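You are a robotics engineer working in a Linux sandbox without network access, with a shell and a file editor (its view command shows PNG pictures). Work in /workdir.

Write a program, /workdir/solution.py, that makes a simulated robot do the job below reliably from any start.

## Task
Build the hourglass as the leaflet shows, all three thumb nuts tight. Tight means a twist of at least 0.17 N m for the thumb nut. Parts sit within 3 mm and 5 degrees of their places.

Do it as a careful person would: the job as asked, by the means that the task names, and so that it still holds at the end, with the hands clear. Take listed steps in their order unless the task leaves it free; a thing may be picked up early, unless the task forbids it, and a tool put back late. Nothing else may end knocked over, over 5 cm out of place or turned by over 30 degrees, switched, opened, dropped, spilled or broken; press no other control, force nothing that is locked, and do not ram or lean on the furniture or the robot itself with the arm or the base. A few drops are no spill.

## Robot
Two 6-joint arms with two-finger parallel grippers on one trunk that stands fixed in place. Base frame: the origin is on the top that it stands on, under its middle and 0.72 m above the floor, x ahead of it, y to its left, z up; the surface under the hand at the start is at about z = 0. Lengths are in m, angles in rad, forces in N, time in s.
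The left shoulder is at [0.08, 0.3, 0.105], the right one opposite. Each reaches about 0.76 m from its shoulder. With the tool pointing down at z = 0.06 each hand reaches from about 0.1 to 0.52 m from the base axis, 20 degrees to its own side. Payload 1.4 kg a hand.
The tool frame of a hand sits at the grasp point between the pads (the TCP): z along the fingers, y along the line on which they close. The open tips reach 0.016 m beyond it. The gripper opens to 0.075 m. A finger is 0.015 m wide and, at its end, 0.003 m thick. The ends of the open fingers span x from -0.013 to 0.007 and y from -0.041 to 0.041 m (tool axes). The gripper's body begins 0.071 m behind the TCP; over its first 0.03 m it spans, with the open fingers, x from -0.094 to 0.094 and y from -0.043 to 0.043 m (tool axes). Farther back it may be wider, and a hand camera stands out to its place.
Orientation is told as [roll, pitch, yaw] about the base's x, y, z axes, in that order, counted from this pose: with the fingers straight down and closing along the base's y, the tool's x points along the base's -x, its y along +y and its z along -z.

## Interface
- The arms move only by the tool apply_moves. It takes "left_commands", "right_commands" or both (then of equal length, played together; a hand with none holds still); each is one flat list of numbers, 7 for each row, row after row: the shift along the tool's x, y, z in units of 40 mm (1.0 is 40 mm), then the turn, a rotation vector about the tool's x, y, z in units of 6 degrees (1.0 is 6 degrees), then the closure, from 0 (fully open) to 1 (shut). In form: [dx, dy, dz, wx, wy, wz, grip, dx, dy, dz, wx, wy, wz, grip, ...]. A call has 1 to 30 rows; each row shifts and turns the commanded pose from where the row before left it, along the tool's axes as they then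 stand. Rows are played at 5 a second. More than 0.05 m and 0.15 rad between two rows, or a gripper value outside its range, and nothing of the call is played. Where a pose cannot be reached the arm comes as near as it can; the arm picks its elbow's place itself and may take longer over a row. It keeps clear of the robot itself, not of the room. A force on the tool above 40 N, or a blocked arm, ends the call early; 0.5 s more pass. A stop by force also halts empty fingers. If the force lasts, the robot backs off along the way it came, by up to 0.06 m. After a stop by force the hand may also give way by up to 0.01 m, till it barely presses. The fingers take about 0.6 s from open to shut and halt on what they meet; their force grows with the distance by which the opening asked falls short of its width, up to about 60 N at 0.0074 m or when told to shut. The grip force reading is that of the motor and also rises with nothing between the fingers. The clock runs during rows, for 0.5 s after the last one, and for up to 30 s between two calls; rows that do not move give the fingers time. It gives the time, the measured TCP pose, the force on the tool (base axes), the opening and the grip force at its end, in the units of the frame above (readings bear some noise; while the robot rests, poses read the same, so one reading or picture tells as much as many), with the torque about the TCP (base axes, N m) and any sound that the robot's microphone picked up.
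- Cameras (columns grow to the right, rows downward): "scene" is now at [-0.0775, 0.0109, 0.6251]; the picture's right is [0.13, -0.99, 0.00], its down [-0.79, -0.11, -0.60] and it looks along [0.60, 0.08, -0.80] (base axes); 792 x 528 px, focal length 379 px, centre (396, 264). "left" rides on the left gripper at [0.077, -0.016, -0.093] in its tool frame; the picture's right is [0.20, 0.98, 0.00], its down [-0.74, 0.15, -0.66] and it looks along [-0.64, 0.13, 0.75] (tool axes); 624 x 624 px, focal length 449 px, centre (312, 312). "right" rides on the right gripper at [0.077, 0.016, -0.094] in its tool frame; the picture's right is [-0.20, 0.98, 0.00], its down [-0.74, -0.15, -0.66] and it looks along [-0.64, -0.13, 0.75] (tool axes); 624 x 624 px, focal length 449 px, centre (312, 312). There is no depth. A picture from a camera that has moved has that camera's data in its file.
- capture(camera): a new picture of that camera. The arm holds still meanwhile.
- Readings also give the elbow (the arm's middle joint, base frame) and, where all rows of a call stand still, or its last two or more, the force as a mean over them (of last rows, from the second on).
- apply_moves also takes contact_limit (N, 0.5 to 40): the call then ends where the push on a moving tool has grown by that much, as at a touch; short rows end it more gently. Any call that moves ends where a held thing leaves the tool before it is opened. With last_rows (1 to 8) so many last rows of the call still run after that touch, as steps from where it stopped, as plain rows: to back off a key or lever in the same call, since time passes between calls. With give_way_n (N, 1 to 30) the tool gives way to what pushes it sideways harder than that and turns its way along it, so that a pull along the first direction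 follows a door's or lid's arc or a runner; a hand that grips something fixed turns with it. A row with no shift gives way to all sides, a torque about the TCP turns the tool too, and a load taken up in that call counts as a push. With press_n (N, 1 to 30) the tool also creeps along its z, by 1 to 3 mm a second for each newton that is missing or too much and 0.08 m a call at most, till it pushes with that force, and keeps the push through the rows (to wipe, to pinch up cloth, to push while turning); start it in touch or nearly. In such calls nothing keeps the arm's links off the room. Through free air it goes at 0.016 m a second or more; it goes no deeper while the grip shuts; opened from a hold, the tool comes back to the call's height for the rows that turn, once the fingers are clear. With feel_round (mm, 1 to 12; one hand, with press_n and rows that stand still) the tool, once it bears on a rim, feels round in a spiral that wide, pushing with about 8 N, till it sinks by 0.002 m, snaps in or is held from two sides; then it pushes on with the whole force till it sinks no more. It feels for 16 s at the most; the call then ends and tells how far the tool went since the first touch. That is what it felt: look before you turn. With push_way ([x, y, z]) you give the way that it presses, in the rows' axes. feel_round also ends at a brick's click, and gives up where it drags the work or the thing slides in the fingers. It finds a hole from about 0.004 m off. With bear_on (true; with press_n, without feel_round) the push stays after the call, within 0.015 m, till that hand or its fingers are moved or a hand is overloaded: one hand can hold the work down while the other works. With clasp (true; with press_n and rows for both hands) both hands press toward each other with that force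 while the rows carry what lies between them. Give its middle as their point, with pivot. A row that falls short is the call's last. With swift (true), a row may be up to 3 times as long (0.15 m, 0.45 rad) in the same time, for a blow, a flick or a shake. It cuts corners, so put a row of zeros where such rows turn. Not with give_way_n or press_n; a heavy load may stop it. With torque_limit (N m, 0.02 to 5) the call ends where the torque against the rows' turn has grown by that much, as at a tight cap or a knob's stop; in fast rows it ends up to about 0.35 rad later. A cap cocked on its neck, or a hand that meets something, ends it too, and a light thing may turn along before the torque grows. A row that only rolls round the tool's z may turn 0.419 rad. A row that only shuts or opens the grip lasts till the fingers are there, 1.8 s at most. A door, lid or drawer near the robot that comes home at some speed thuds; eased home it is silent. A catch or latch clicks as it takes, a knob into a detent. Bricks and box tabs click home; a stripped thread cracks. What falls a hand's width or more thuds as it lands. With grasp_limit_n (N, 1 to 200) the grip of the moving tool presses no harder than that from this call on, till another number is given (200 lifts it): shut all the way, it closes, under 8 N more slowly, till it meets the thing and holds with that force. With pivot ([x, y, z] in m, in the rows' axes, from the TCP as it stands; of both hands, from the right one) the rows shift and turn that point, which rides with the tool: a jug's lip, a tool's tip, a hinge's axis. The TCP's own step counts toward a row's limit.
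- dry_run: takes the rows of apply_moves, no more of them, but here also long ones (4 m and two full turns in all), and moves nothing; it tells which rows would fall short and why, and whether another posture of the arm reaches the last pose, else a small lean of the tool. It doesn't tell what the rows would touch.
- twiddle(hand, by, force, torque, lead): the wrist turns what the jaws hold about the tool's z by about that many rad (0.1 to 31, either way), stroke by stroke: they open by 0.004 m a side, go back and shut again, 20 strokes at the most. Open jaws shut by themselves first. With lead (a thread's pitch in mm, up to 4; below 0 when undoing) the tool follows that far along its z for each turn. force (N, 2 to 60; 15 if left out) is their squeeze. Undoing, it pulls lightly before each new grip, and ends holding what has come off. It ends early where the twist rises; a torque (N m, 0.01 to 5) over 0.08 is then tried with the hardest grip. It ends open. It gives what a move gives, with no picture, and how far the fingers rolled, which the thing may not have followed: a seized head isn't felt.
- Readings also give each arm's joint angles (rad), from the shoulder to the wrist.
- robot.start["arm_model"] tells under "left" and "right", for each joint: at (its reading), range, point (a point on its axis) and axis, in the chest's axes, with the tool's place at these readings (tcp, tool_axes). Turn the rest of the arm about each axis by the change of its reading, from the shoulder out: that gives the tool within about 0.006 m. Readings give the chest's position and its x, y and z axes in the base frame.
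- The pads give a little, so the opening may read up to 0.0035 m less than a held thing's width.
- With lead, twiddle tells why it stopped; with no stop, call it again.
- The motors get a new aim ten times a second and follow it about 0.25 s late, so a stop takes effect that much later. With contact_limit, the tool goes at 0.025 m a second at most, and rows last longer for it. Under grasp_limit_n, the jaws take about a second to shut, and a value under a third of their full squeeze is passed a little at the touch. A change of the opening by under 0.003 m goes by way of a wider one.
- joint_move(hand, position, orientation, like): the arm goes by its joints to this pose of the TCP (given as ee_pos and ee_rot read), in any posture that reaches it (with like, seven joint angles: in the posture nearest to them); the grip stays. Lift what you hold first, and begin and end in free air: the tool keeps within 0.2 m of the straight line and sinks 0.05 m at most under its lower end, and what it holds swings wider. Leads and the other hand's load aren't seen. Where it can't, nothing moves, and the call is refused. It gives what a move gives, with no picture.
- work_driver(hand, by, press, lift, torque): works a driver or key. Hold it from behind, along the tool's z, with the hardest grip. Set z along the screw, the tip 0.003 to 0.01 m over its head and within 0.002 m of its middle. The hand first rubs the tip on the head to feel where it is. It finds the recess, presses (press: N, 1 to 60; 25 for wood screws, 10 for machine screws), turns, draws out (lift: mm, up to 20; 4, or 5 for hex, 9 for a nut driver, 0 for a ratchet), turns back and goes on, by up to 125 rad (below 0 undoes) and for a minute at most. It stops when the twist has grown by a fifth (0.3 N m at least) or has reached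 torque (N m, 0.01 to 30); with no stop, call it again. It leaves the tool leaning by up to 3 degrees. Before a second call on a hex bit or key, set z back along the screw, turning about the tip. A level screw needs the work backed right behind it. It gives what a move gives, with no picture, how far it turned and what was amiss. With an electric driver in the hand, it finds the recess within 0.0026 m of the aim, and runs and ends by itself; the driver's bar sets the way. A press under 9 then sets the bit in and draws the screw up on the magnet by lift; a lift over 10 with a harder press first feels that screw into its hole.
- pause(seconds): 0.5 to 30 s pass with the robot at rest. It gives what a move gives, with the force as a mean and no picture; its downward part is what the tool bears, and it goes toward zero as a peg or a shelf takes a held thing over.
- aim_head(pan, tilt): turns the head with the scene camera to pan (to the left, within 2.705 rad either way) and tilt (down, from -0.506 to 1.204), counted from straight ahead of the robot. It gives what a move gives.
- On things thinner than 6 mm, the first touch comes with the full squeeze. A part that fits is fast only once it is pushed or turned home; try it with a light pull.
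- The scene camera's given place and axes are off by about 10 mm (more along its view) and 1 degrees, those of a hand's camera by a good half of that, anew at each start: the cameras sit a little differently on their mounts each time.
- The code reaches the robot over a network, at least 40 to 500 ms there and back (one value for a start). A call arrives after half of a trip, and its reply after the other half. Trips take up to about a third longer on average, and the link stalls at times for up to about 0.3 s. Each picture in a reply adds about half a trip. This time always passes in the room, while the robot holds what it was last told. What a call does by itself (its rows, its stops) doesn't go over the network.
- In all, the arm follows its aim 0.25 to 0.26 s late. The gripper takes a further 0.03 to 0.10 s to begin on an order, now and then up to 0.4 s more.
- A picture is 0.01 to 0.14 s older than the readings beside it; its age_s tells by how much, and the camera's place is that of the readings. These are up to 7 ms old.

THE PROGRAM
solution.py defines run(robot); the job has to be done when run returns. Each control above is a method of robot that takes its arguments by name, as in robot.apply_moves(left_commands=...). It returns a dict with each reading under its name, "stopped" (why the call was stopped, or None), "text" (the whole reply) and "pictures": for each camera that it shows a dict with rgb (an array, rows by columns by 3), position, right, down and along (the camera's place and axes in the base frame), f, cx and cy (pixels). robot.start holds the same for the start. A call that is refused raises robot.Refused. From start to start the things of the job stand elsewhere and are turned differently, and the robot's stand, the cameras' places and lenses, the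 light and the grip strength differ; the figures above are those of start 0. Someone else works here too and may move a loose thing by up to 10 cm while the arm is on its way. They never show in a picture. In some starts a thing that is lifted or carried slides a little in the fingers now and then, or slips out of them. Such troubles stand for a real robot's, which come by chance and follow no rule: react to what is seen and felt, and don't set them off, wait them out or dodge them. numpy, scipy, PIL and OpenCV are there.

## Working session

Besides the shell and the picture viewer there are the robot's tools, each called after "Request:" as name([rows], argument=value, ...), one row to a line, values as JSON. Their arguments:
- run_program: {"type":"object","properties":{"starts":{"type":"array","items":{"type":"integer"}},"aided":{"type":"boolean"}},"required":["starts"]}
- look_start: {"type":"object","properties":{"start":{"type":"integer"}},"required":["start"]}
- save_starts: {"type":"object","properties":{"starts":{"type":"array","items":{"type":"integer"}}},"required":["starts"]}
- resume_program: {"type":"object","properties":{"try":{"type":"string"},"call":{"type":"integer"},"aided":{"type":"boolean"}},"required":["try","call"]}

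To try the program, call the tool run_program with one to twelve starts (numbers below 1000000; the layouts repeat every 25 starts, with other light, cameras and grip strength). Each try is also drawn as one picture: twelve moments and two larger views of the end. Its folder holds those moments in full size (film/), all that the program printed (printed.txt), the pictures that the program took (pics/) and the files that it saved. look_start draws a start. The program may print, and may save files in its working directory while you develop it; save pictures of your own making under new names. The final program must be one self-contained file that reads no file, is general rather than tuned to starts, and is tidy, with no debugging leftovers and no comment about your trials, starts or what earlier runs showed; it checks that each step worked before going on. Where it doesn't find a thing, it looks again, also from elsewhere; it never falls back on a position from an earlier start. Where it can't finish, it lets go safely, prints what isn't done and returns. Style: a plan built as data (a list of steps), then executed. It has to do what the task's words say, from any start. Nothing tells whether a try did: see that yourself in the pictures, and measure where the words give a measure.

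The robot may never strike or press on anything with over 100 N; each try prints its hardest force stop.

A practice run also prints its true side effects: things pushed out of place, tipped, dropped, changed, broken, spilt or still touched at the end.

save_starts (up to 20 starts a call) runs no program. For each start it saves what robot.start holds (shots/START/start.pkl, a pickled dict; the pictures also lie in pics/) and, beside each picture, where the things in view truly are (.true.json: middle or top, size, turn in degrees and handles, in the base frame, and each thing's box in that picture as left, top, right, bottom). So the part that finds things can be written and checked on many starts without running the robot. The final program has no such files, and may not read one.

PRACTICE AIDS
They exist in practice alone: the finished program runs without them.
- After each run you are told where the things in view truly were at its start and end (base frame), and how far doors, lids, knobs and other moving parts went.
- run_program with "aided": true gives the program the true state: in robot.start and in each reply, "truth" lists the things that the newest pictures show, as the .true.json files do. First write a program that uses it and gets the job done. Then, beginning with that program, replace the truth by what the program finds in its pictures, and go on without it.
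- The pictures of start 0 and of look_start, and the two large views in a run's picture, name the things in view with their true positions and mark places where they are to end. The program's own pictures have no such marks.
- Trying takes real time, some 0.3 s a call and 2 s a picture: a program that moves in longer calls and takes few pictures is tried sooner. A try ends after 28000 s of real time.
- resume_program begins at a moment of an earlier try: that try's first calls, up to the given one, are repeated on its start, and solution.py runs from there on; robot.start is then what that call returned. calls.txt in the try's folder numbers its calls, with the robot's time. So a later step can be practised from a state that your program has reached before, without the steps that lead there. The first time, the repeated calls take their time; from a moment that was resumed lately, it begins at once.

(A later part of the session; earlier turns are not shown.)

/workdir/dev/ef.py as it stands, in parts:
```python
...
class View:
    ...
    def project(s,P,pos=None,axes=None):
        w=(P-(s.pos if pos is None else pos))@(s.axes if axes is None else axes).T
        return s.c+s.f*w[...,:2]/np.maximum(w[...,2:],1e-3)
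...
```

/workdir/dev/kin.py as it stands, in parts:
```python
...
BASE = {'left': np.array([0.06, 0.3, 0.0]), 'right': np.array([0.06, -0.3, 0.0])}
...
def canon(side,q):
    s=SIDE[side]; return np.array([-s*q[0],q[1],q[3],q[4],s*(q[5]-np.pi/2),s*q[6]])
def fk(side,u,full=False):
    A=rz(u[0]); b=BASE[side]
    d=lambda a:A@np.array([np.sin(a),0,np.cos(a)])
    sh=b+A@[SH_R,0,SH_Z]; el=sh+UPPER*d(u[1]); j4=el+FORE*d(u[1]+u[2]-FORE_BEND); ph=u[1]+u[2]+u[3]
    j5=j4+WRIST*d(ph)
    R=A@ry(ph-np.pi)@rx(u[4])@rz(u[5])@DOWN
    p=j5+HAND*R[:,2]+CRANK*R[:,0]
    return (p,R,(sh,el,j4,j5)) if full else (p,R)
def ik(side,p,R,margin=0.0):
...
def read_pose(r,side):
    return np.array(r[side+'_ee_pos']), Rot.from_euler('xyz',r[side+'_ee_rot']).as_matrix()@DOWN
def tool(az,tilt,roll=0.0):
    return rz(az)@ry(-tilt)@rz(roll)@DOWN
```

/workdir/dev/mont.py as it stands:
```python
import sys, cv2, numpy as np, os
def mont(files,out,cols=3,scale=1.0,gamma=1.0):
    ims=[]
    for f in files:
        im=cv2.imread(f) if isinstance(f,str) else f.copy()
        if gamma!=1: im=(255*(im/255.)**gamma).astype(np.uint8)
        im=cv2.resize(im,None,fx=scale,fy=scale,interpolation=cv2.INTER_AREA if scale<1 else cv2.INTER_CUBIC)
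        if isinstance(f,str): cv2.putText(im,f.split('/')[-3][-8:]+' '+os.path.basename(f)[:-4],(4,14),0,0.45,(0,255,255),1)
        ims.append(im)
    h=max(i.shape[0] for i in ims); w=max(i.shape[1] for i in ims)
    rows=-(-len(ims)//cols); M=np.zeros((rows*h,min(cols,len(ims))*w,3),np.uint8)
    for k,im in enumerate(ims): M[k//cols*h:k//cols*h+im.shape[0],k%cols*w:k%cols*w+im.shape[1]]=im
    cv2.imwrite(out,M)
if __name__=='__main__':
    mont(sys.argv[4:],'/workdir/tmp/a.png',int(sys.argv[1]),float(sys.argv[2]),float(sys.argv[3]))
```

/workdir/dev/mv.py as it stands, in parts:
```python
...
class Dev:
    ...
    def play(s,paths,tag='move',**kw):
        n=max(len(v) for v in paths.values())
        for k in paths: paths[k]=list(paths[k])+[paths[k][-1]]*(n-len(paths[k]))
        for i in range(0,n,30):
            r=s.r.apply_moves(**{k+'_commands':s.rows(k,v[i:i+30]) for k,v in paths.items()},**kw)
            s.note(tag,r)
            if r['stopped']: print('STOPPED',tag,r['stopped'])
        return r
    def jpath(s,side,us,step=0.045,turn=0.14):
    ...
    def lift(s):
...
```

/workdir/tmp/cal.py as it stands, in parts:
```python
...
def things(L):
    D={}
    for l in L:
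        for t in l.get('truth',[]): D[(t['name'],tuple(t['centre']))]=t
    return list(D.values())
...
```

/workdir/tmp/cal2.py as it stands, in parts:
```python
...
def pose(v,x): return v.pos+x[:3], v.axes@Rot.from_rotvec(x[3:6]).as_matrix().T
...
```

```bash
cd /workdir; cat > tmp/fr.py <<'E'
from cal import *
for run in ['runs/004_start1','runs/004_start7','runs/004_start8']:
    L=pickle.load(open(run+'/log.pkl','rb')); prev=None; E=[];S=[]
    for l in L:
        if l['tag'] in('move','lift'):
            uc=ik('left',*l['cmd']['left'],margin=-0.2); um=canon('left',l['left_joint angles'])
            if prev is not None and uc is not None and np.abs(uc-prev).max()>1e-3:
                E.append(um-uc); S.append(uc-prev)
                if run.endswith('7'): print(((um-uc)*1000).round(),(uc-prev).round(2),((read_pose(l,'left')[0]-l['cmd']['left'][0])*1000).round(1),l['time_s'],l['left_wrist_force'])
            prev=uc
E
python3 tmp/fr.py
```

```text
[ 60.  -9.  -0.  14. -42. -16.] [ 1.31 -0.72  0.18 -0.06  0.01 -0.01] [-4.1 -3.3 -1.4] 6.2 [1.3, -0.4, 0.4]
[ 12.  -7. -23.  39.  36. -31.] [-1.49  0.05  1.13 -0.65 -1.16  1.04] [ 2.5  3.1 -0.3] 41.2 [0.3, 1.4, 1.1]
[ -7. -21.  26. -36.  23. -25.] [ 0.1   0.6  -0.53  0.66 -0.05  0.63] [-5.8 -1.3 -5.2] 44.9 [-1.4, -0.7, -0.7]
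[ 10.   9. -17.  35. -42. -12.] [-0.39 -0.74  0.39 -0.56  0.76  0.05] [-5.9 -0.5  3.1] 48.4 [-0.1, 0.5, 0.8]
[ 13.   0.  28. -25. -23.  15.] [-0.35 -0.07 -0.1   0.19  0.32 -0.3 ] [ 1.4 -2.9 -5.6] 51.3 [-0.5, 0.4, -0.8]
[ 10.   2. -12.  31.  -5.  15.] [-0.16 -0.05  0.05 -0.24 -0.01 -0.05] [-0.3  3.2 -1.2] 53.7 [0.3, -0.3, 1.4]
[ -5. -20.  40. -59.  36.  66.] [ 0.51  0.86 -0.75  0.6  -0.38 -1.13] [ 5.8 -2.  -5.9] 56.8 [-0.1, 1.0, -0.7]
[ 17.   2. -12.  22. -38.  30.] [-1.03 -0.83  0.65 -0.32  1.03 -1.22] [-2.8  2.3 -2.8] 62.0 [0.5, -0.5, 0.9]
[-12.  -3. -20.  37. -24.  36.] [ 0.08  0.07  0.11 -0.18  0.19 -0.22] [-5.5  0.6 -0.6] 64.5 [0.3, -0.2, 1.9]
[ -2. -15.  31. -58.  20.   6.] [ 0.04  0.38 -0.39  0.2  -0.07 -0.  ] [ 2.5 -2.6  1. ] 66.7 [-0.5, 0.6, -1.3]
[  9. -13.  -6. -56. -33. -31.] [-0.24  0.03  0.03  0.24  0.11  0.11] [-1.3 -9.3  2.1] 68.8 [-0.3, 0.2, 0.0]
[ -7.   5. -12.  19. -17.  57.] [ 0.06 -0.28  0.27 -0.1   0.02 -0.64] [-2.3  1.8 -1.8] 71.3 [-0.7, 0.1, 1.2]
[-12. -14.  27.  11.  39. -19.] [ 0.61  0.33 -0.47 -0.03 -0.64  0.26] [-1.5  7.1 -3.4] 74.8 [-0.3, 0.6, -1.0]
[ -6.   5. -15. -17.  46. -11.] [ 0.56 -0.37  0.35  0.03 -0.66  0.01] [8.8 3.  4.1] 77.8 [-1.3, 0.2, 0.4]
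[  5.   9. -19.  49. -19.  31.] [-0.23 -0.15  0.33 -0.59  0.28 -0.33] [-4.7  1.6 -4.9] 80.8 [0.9, 0.3, 1.4]
[ -6. -13.  25. -32. -16. -47.] [ 0.19  0.44 -0.9   0.64  0.37  1.89] [ 2.3 -3.6 -0.5] 85.7 [0.2, -0.2, -1.3]
[ -3.  -8.  16. -14.  -8. -55.] [-0.  -0.   0.   0.   0.   0.7] [-0.7 -0.3 -2.3] 94.5 [-1.0, 1.0, -1.7]
[ -1.  -7.  16. -13.  -8. -52.] [0.   0.   0.   0.   0.   0.77] [-1.5 -0.9 -2.6] 97.5 [-0.1, -0.3, -0.1]
[ -3.  -7.  14. -13.  -6.  36.] [-0.    0.    0.    0.    0.   -2.37] [-0.8 -2.7 -2.4] 102.8 [0.8, 0.1, -1.7]
[ -5.  -7.  12. -13.  -4.  52.] [ 0.   -0.    0.    0.   -0.   -0.77] [-1.2 -1.8 -2.6] 105.9 [0.2, 0.7, 1.3]
[  1.  -7.  12. -13.  -6. -54.] [ 0.    0.    0.    0.   -0.    1.67] [ 1.3  1.2 -1. ] 110.1 [0.1, -0.1, 0.3]
```

```bash
cd /workdir; cat > solution.py <<'E'
import sys; sys.path.insert(0,'/workdir/dev')
from mv import *
def run(robot):
    d=Dev(robot); d.lift()
    u0=ik('left',np.array([0.36,0.25,0.27]),tool(-0.17,0.55))
    d.play({'left':d.jpath('left',[u0])})
    out=[]
    def go(u,n=1):
        r=d.play({'left':[fk('left',u)]*n}); um=ik('left',*read_pose(r,'left'),margin=-0.2)
        out.append((u-u0,um-u0,canon('left',r['left_joint angles'])-u0,r['left_wrist_force'],r['left_ft_torque']))
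    sg=np.array([1,1,-1,-1,1,1])*np.array([0.5,0.5,0.7,1,1,1])
    for k in list(range(1,16))+list(range(14,-10,-1)): go(u0+sg*0.006*k)
    for k in range(3): go(u0+sg*0.006*-9,5)
    for k in [0,4,8,12,8,4,0,-4,-8,0,8,0,-8]: go(u0+sg*0.006*k)
    pickle.dump(out,open('st.pkl','wb'))
E
python3 - <<'E'
import sys; sys.path.insert(0,'/workdir/dev')
from kin import *
for z in (0.197,0.21):
  for tilt in (6,10,15,20,25,30):
    row=[]
    for r in np.arange(0.16,0.53,0.03):
        ok=[a for a in range(-150,151,5) if ik('left',BASE['left']+[r,0,z],tool(np.radians(a),np.radians(tilt)),0.03) is not None]
        row.append('%3d'%max(ok) if ok else '  -')
    print(z,tilt,' '.join(row))
print('        ',' '.join('%3d'%(r*100+.5) for r in np.arange(0.16,0.53,0.03)))
E
```

```text
0.197 6   -   -   -   -   -   -   -   -   -   -   -   -   -
0.197 10   -  30  45  50  45  40   5   -   -   -   -   -   -
0.197 15  35  50  55  60  60  60  50  40   5   -   -   -   -
0.197 20  45  55  60  65  65  65  60  55  45  25   -   -   -
0.197 25  45  55  65  65  70  70  65  60  55  45  30   -   -
0.197 30  50  55  65  65  70  70  70  65  60  55  45  30   -
0.21 6   -   -   -   -   -   -   -   -   -   -   -   -   -
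0.21 10   -   -   -  15   5   -   -   -   -   -   -   -   -
0.21 15   -  30  40  45  45  45  35  15   -   -   -   -   -
0.21 20  30  45  50  55  55  55  50  45  30   -   -   -   -
0.21 25  40  50  55  60  60  60  60  55  50  40  15   -   -
0.21 30  40  50  60  60  65  65  65  60  55  50  40  15   -
          16  19  22  25  28  31  34  37  40  43  46  49  52
```

Request:
run_program(starts=[1,9])

```text
start 1: the program ran to its end; ended at 68 s after 57 calls; force stops 0; side effects: none; picture: runs/005_start1/film.png
truly, at the start (base frame, m): marble foot middle [0.412, 0.139, 0.092], turned 120.0 degrees; glass bulb middle [0.538, 0.43, 0.076], turned 76.0 degrees; cork ring middle [0.443, 0.397, 0.006], turned 58.0 degrees; cork ring middle [0.214, 0.429, 0.006], turned 154.0 degrees; marble top middle [0.195, -0.092, 0.006], turned -69.0 degrees; brass collar middle [0.216, 0.261, 0.013], turned 86.0 degrees; walnut column middle [0.574, 0.337, 0.067], turned -138.0 degrees; brass collar middle [0.335, 0.322, 0.013], turned 37.0 degrees; walnut column middle [0.529, 0.297, 0.067], turned -138.0 degrees; brass collar middle [0.36, -0.044, 0.013], turned -47.0 degrees; walnut column middle [0.485, 0.257, 0.067], turned -138.0 degrees; thumb nut middle [0.293, 0.364, 0.009], turned -102.0 degrees; thumb nut middle [0.278, 0.17, 0.009], turned 81.0 degrees; thumb nut middle [0.085, 0.151, 0.009], turned 111.0 degrees; leaflet middle [0.54, -0.042, 0.133], turned -135.0 degrees
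truly, at the end (base frame, m): marble foot middle [0.412, 0.139, 0.092], turned 120.0 degrees; glass bulb middle [0.538, 0.43, 0.076], turned 76.0 degrees; cork ring middle [0.443, 0.397, 0.006], turned 58.0 degrees; cork ring middle [0.214, 0.429, 0.006], turned 154.0 degrees; marble top middle [0.195, -0.092, 0.006], turned -69.0 degrees; brass collar middle [0.216, 0.261, 0.013], turned 86.0 degrees; walnut column middle [0.574, 0.337, 0.067], turned -138.0 degrees; brass collar middle [0.335, 0.322, 0.013], turned 37.0 degrees; walnut column middle [0.529, 0.297, 0.067], turned -138.0 degrees; brass collar middle [0.36, -0.044, 0.013], turned -47.0 degrees; walnut column middle [0.485, 0.257, 0.067], turned -138.0 degrees; thumb nut middle [0.293, 0.364, 0.009], turned -102.0 degrees; thumb nut middle [0.278, 0.17, 0.009], turned 81.0 degrees; thumb nut middle [0.085, 0.151, 0.009], turned 111.0 degrees; parts board middle [0.556, 0.267, 0.012], turned -138.0 degrees; leaflet middle [0.54, -0.042, 0.133], turned -135.0 degrees

start 9: the program ran to its end; ended at 52 s after 57 calls; force stops 0; side effects: none; picture: runs/005_start9/film.png
truly, at the start (base frame, m): marble foot middle [0.422, 0.226, 0.092], turned 144.0 degrees; glass bulb middle [0.634, 0.259, 0.084], turned 55.0 degrees; cork ring middle [0.459, 0.47, 0.006], turned 51.0 degrees; cork ring middle [0.496, 0.056, 0.006], turned -128.0 degrees; marble top middle [0.356, -0.023, 0.006], turned -147.0 degrees; brass collar middle [0.295, 0.326, 0.013], turned -59.0 degrees; walnut column middle [0.635, 0.425, 0.067], turned -124.0 degrees; brass collar middle [0.227, -0.06, 0.013], turned -100.0 degrees; walnut column middle [0.602, 0.375, 0.067], turned -124.0 degrees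; brass collar middle [0.47, 0.104, 0.013], turned 23.0 degrees; walnut column middle [0.568, 0.325, 0.067], turned -124.0 degrees; thumb nut middle [0.201, 0.024, 0.009], turned 150.0 degrees; thumb nut middle [0.436, 0.371, 0.009], turned 16.0 degrees; thumb nut middle [0.208, 0.287, 0.009], turned -162.0 degrees; leaflet middle [0.639, -0.026, 0.133], turned -135.0 degrees
truly, at the end (base frame, m): marble foot middle [0.422, 0.226, 0.092], turned 144.0 degrees; glass bulb middle [0.634, 0.259, 0.084], turned 55.0 degrees; cork ring middle [0.459, 0.47, 0.006], turned 51.0 degrees; cork ring middle [0.496, 0.056, 0.006], turned -128.0 degrees; marble top middle [0.356, -0.023, 0.006], turned -147.0 degrees; brass collar middle [0.295, 0.326, 0.013], turned -59.0 degrees; walnut column middle [0.635, 0.425, 0.067], turned -124.0 degrees; brass collar middle [0.227, -0.06, 0.013], turned -100.0 degrees; walnut column middle [0.602, 0.375, 0.067], turned -124.0 degrees; brass collar middle [0.47, 0.104, 0.013], turned 23.0 degrees; walnut column middle [0.568, 0.325, 0.067], turned -124.0 degrees; thumb nut middle [0.201, 0.024, 0.009], turned 150.0 degrees; thumb nut middle [0.436, 0.371, 0.009], turned 16.0 degrees; thumb nut middle [0.208, 0.287, 0.009], turned -162.0 degrees; parts board middle [0.635, 0.352, 0.012], turned -124.0 degrees; leaflet middle [0.639, -0.026, 0.133], turned -135.0 degrees
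```

```bash
cd /workdir; cat > tmp/pl.py <<'E'
import pickle, numpy as np, cv2
M=np.full((640,1500,3),255,np.uint8)
for ri,run in enumerate(['runs/005_start1','runs/005_start9']):
    o=pickle.load(open(run+'/st.pkl','rb')); c=np.array([x[0] for x in o]); m=np.array([x[1] for x in o])
    for j in range(6):
        sc=1300/[0.5,0.5,0.7,1,1,1][j]; org=np.array([110+250*j,180+320*ri])
        P=[tuple((org+[a*sc*np.sign(c[5,j]),-b*sc*np.sign(c[5,j])]).astype(int)) for a,b in zip(c[:,j],m[:,j])]
        cv2.line(M,tuple(org+[-100,100]),tuple(org+[120,-120]),(200,200,200))
        for k in range(len(P)-1): cv2.line(M,P[k],P[k+1],(0,0,255) if k<42 else (255,150,0)); cv2.circle(M,P[k],2,(0,0,0),-1)
    print(np.round((m-c)[[0,14,38,41]]*1000,1))
cv2.imwrite('tmp/a.png',M)
E
python3 tmp/pl.py
```

```text
[[ -2.7 -13.1  21.3  15.1  -6.1 -11.5]
 [ -8.2  -9.6  13.8  20.3 -11.7 -11.4]
 [  4.1  16.  -14.9 -16.6  14.5  16.1]
 [  3.   14.6 -13.1 -16.   14.6  16.1]]
[[ -5.9  15.6 -14.2  21.8 -10.   -4.4]
 [ -6.7  -8.9   8.7  17.5 -12.7 -13.8]
 [  1.6  16.  -15.  -13.6  18.4  17.3]
 [  0.9  15.8 -14.3  -8.9  15.   14.3]]
```

View /workdir/tmp/a.png

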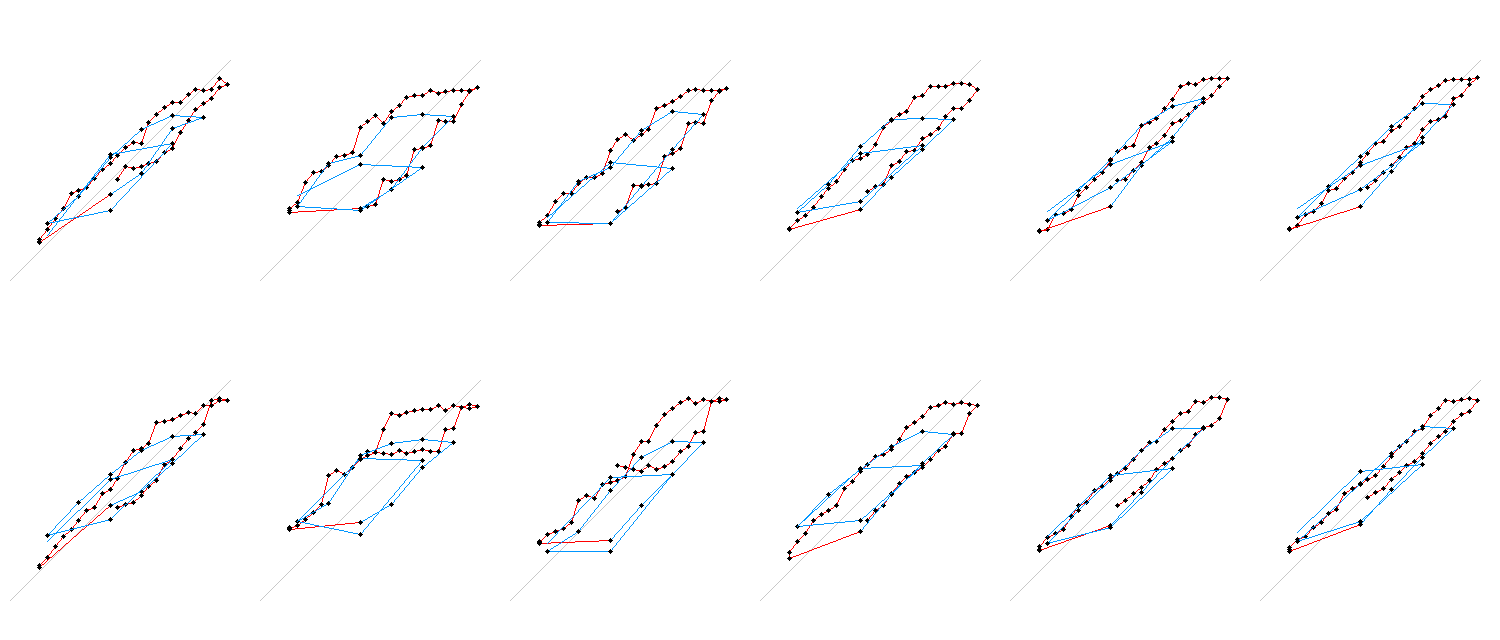

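```bash
cd /workdir; cat > tmp/n.py <<'E'
from cal import *
for run in ['runs/005_start1','runs/005_start9']:
    o=pickle.load(open(run+'/st.pkl','rb')); m=np.array([x[1] for x in o]); q=np.array([x[2] for x in o])
    print('ik-joint mean',(m-q).mean(0)*1000,'sd',(m-q).std(0)*1000)
    print(np.round(np.diff(q[:40,[0,1,2,3,4,5]],axis=0).T*1000).astype(int))
for run in ['runs/004_start1','runs/004_start7']:
    L=pickle.load(open(run+'/log.pkl','rb')); A=[];B=[]
    for l in L:
        if 'left' in l.get('pictures',{}):
            v=View(l['pictures']['left']); p,R=read_pose(l,'left'); p2,R2=fk('left',canon('left',l['left_joint angles']))
            A.append(np.r_[R.T@(v.pos-p)*1000,Rot.from_matrix(v.axes@R).as_rotvec()*1000]); B.append(np.r_[R.T@(p2-p)*1000,Rot.from_matrix(R.T@R2).as_rotvec()*1000])
    print(np.array(A)[[0,1,2,3,-3,-2,-1]]); print('fk-read',np.mean(B,0),np.std(B,0))
E
python3 tmp/n.py
```

```text
ik-joint mean [-0.275  0.436  0.669 -0.901  0.345  0.119] sd [0.763 0.889 1.038 0.873 1.095 0.897]
[[  5   0   0   0   2   3   2   7   4   3   4   1   4   2   1  -3   0   0  -2  -3   0   0  -6  -1  -9   0  -2  -2  -3  -4  -1  -6   0  -1  -6  -3  -4  -3  -2]
 [  1   9   0   0   2  10   0   0  11   0   0   7   3   0   0   0   0   0   0   0   0   0  -1  -4  -2  -3   0  -2  -2  -8  -2   0  -4  -1  -2  -2  -9  -3   0]
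 [ -2 -10  -2   0  -2 -14  -2  -1 -14   0  -2 -10  -6   0   0   0   0   0   0   6   0   3   0  12   4   0   0   3   5  13   1   0   4   3   2   2   9   5   2]
 [ -5  -2 -14  -3  -6  -1 -11  -3  -4  -9  -5  -2  -7  -8  -4   0   0   2   0   0   9   0  10   2   5   7  12   6   5   2   6   9   5   7   7   9   2   5   2]
 [  0   7   7  12   4   3  11   3   4   7   2   5   7   7   2   0  -2  -4  -1   0 -13  -8  -4  -5  -2 -16   0  -5  -5 -10  -6  -3  -9  -9  -5   0 -12  -2   0]
 [  7   5   5   9   7   3   9   7   2   3  13   1   9   5   0   0  -1   0  -4  -3  -6 -10  -4  -8  -4  -9  -1  -9  -7  -7  -3  -7  -2 -11  -7  -1  -9  -4   0]]
ik-joint mean [ 0.111  0.168  0.863 -1.155 -0.071 -0.219] sd [0.803 0.935 1.17  0.961 1.107 0.953]
[[  2   2   2   3   2   7   2   5   3   0   4  10   0   0   0  -1  -2  -2   0  -2   0  -1   0  -7  -4   0  -5  -5  -6  -1  -4  -3  -2  -5  -4   0  -7  -3   0]
 [  0   0   0   0   0   0   1   0   0   7   0   9   0   0   0   0   0   0   0   0   0   0   0  -2   0  -5 -10   0  -2  -4  -3   0   0  -9  -3  -4  -2  -1   0]
 [  0   0   0   0   0  -2  -2  -7  -2  -7   0 -15  -2   0   0   0   0   0   0   0   5   2   5   9   2   5  12   2   0   3   7   0   2  11   1   4   2   3   0]
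 [ -7  -3  -9  -9  -5  -3  -4  -5  -7  -5  -9   0 -16  -5  -2   0   0   0   0   4   5   7   3   9   7   5   2   5   7   6   5  12   5   4   5   9   7   8   4]
 [  2   7   5   5   9   3   4   5   5  11   5   0   7  12   2   0  -2  -2  -7   0  -7  -5 -10  -2  -5  -7  -6  -5  -5  -3  -7  -6  -5  -7  -7  -9   0  -7  -3]
 [  3   3   7   7   4   3   7   6   7   5   7   5   4   7   1   0  -1   0  -7  -4 -10  -2  -9  -5  -5  -9  -5  -6  -3  -4  -5  -8  -7  -4  -2 -12   0  -7  -2]]
[[   77.748   -16.661   -93.77    602.851   488.63  -1304.119]
 [   77.157   -17.036   -93.164   595.161   495.976 -1307.782]
 [   78.178   -18.989   -94.596   614.413   463.469 -1286.331]
 [   76.331   -20.418   -91.824   627.707   488.791 -1262.819]
 [   77.089   -16.892   -93.384   601.261   486.615 -1304.389]
 [   77.116   -16.481   -93.816   601.569   488.435 -1305.733]
 [   77.002   -16.431   -93.874   600.284   488.191 -1306.073]]
fk-read [-0.053  0.001 -0.206 -0.236 -0.3   -0.088] [0.259 0.21  0.237 1.41  1.074 1.173]
[[   77.857   -16.749   -94.111   600.897   490.367 -1302.58 ]
 [   78.834   -18.715   -94.499   581.354   483.128 -1297.373]
 [   78.458   -18.159   -94.139   606.381   470.506 -1279.037]
 [   76.91    -17.346   -90.648   598.004   525.04  -1296.278]
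 [   77.292   -16.954   -94.454   601.157   489.291 -1302.921]
 [   76.901   -16.821   -94.119   600.135   488.909 -1303.437]
 [   76.948   -16.947   -94.164   600.813   488.881 -1303.097]]
fk-read [-0.009 -0.109 -0.317  0.305 -0.589  0.037] [0.273 0.182 0.247 0.991 0.946 1.126]
```

```bash
cd /workdir
cat > tmp/c.py <<'E'
import sys; sys.path.insert(0,'/workdir/dev')
from mont import mont
import cv2,glob
F=sorted(glob.glob('runs/004_start7/pics/*left.png'))
out=[cv2.imread(f) for f in [F[-5],F[-2],F[-1]]]
def crop(im,x,y,w=104): return cv2.resize(im[y-w//2:y+w//2,x-w//2:x+w//2],(624,624),interpolation=cv2.INTER_CUBIC)
out+=[crop(out[0],170,270),crop(out[0],450,310),crop(out[1],290,290,208)]
mont(out,'tmp/a.png',3,0.8,0.6)
E
python3 tmp/c.py
```

```text
(no output)
```

View /workdir/tmp/a.png

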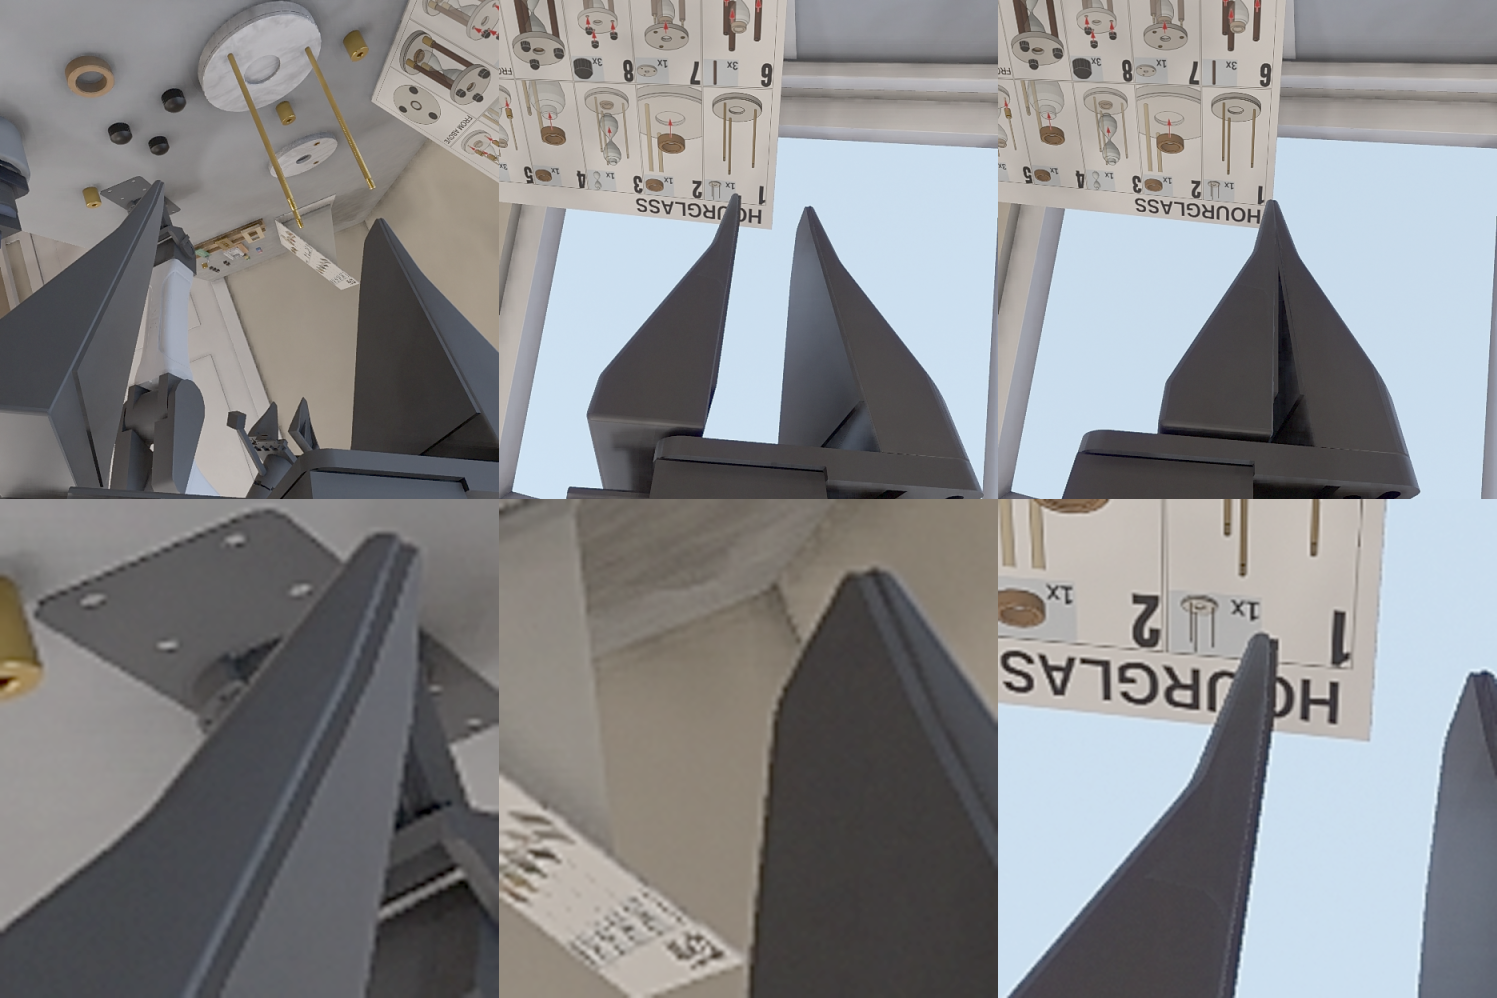

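```bash
cd /workdir; df -h . | tail -1; cat > tmp/rect.py <<'E'
from cal import *
A=pickle.load(open('tmp/poses.pkl','rb')); T={r:things(pickle.load(open(r+'/log.pkl','rb'))) for r in {a[0] for a in A}}
def rect(a,o,e1,e2,w,h,s):
    v=View(a[1]['pictures']['left']); X,Y=np.meshgrid(np.arange(-w*s,w*s)/s/1000,np.arange(h[1]*s,h[0]*s,-1)/s/1000)
    uv=v.project(o+X[...,None]*e1+Y[...,None]*e2,*a[2]).astype(np.float32)
    im=cv2.remap(v.rgb[:,:,::-1].copy(),uv[...,0],uv[...,1],cv2.INTER_CUBIC); im=(255*(im/255.)**0.7).astype(np.uint8)
    for x in range(-w//5*5,w,5):
        for y in range(0 if h[0]>-10 else h[0]//5*5,h[1],5): cv2.circle(im,(int((x+w)*s),int((h[1]-y)*s)),1+(x==0 or y%50==0),(0,0,255) if x%10==0 and y%10==0 else (0,255,255),-1)
    return im
def best(name,side,n):
    C=[]
    for a in A:
        v=View(a[1]['pictures']['left'])
        for t in T[a[0]]:
            if t['name']!=name or t['tilt']>5: continue
            c=np.array(t['centre']); uv=v.project(c,*a[2]); d=c-a[2][0]
            if (uv>25).all() and uv[0]<600 and (uv[1]<230 or (uv[1]<560 and 215<uv[0]<400)): C.append(((abs(d[2])/np.linalg.norm(d) if side else -abs(d[2])/np.linalg.norm(d)+np.linalg.norm(d)*2),a,c))
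    return sorted(C,key=lambda x:x[0])[:n]
out=[]
for _,a,c in best('glass bulb',1,2):
    d=c-a[2][0]; e=np.array([-d[1],d[0],0]); e/=np.linalg.norm(e); out.append(rect(a,c*[1,1,0],e,np.array([0,0,1.]),40,(-5,160),5)); print(np.degrees(np.arcsin(_)))
o2=[]
for _,a,c in best('thumb nut',1,2):
    d=c-a[2][0]; e=np.array([-d[1],d[0],0]); e/=np.linalg.norm(e); o2.append(rect(a,c*[1,1,0],e,np.array([0,0,1.]),20,(-15,25),10)); print(np.degrees(np.arcsin(_)))
out.append(np.vstack(o2)); o2=[]
for n,z in [('cork ring',0.012),('marble top',0.012)]:
    _,a,c=best(n,0,1)[0]; o2.append(rect(a,np.r_[c[:2],z],np.array([1.,0,0]),np.array([0,1.,0]),*((25,(-25,25),8) if n[0]=='c' else (66,(-66,66),3))))
o2[1]=cv2.resize(o2[1],(400,400)); out.append(np.vstack(o2))
mont(out,'tmp/a.png',4)
E
python3 tmp/rect.py
```

```text
/dev/vda        252G  1.8G   80G   3% /
26.129627522002966
33.51130053561098
30.477975309199653
33.42899322406831
```

View /workdir/tmp/a.png

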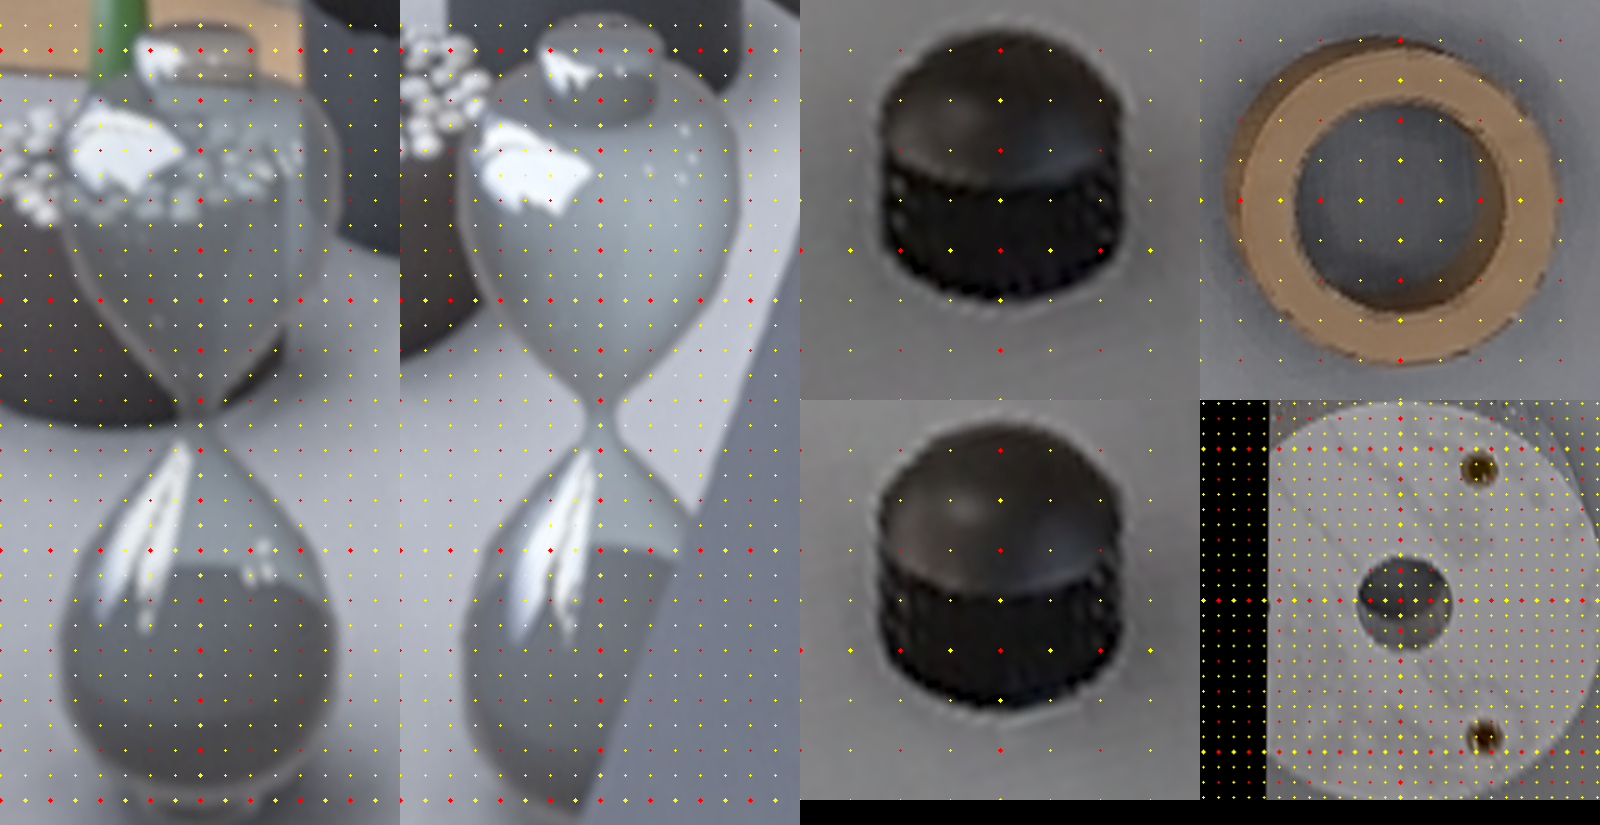

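```bash
cd /workdir; cat > tmp/fing.py <<'E'
from cal import *
L=pickle.load(open('runs/004_start7/log.pkl','rb'))
print([(l['tag'],l['left_finger_gap']) for l in L if l['tag'] in('open','shut')])
def nominal(l,side):
    v=View(l['pictures'][side]); p,R=read_pose(l,side); v.pos=R.T@(v.pos-p); v.axes=v.axes@R; return v
v=nominal(L[0],'left'); g7=[l['left_finger_gap'] for l in L if l['tag']=='shut']
obs=[(0,-1,.075,200.3,226),(1,-1,.075,149.7,284),(0,1,.075,475,272.6),(0,-1,g7[0],297.5,243.8),(1,-1,g7[0],269,307.3),(2,-1,g7[0],122.5,472.5),(0,1,g7[0],387.5,258.8),(1,1,g7[0],430,335),(2,1,g7[0],538.8,471.3),
(1,-1,g7[1],322.5,315),(1,1,g7[1],371,322.5),(2,-1,g7[1],211,480),(2,1,g7[1],475,471)]
def res(z):
    V=z[6:].reshape(3,3); ax=v.axes@Rot.from_rotvec(z[3:6]).as_matrix().T
    r=[v.project(np.array([V[i,0],s*(g/2+V[i,1]),V[i,2]]),v.pos+z[:3],ax)-[a,b] for i,s,g,a,b in obs]
    return np.r_[np.ravel(r),(z[:3]-[-.0076,-.0067,.0067])/0.002,z[3:6]/0.008]
z=least_squares(res,np.r_[np.zeros(6),.005,.002,.016,.007,.006,-.01,.007,.025,-.055],x_scale=0.001).x
print(z[:3]*1000,np.degrees(z[3:6]),'\n',z[6:].reshape(3,3)*1000,res(z))
ax=v.axes@Rot.from_rotvec(z[3:6]).as_matrix().T
for s,g,a,b in [(1,.075,471,273.5),(1,.075,456.4,297.6),(1,.075,450,362),(1,.075,439,559),(1,.075,477,274),(1,.075,498.5,316),(-1,.075,205,228),(-1,.075,203,262),(-1,.075,196,322)]:
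    d=ax.T@np.r_[(np.array([a,b])-v.c)/v.f,1]; o=v.pos+z[:3]; print(s,a,b,(o+d*(s*g/2-o[1])/d[1])*1000)
E
python3 tmp/fing.py
```

```text
[('open', 0.075), ('shut', 0.0225), ('shut', 0.0002)]
[ -7.6   -13.153   6.7  ] [-4.988  0.    -1.294] 
 [[ 11.371  -0.647   4.712]
 [  7.072   6.353 -15.149]
 [ -6.966  28.746 -45.184]] [ -8.273   2.372  -5.399   9.578   0.491  -2.349   4.754   0.857   3.588   1.051  13.256  -5.307  -4.055  -2.148  -6.984  -9.327  -6.854  10.435   0.195  -0.88    6.774  -2.037 -10.029 -10.414
  10.397   9.026   0.     -3.226  -0.    -10.883   0.     -2.822]
1 471 273.5 [ 8.904 37.5    6.622]
1 456.4 297.6 [-0.125 37.5    6.929]
1 450 362 [-13.755  37.5    -5.68 ]
1 439 559 [-49.982  37.5   -45.25 ]
1 477 274 [10.6   37.5    4.202]
1 498.5 316 [  9.793  37.5   -11.526]
-1 205 228 [-39.171 -37.5    85.599]
-1 203 262 [-64.886 -37.5    95.497]
-1 196 322 [-86.72  -37.5    75.554]
```

```bash
cd /workdir; ls; ls dev tmp runs; wc -l dev/*.py
```

```text
dev
pics
runs
shots
solution.py
start0
tmp
dev:
__pycache__
ef.py
kin.py
mont.py
mv.py

runs:
003_start0
004_start1
004_start4
004_start7
004_start8
005_start1
005_start9

tmp:
a.png
allv.pkl
b.png
c.py
cal.py
cal2.py
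cal3.py
cal4.py
fing.py
fr.py
g.py
m0.png
m12.png
m18.png
m24.png
m6.png
n.py
pl.py
poses.pkl
rect.py
runs
tab.py
tmp
  34 dev/ef.py
  35 dev/kin.py
  15 dev/mont.py
  58 dev/mv.py
 142 total
```

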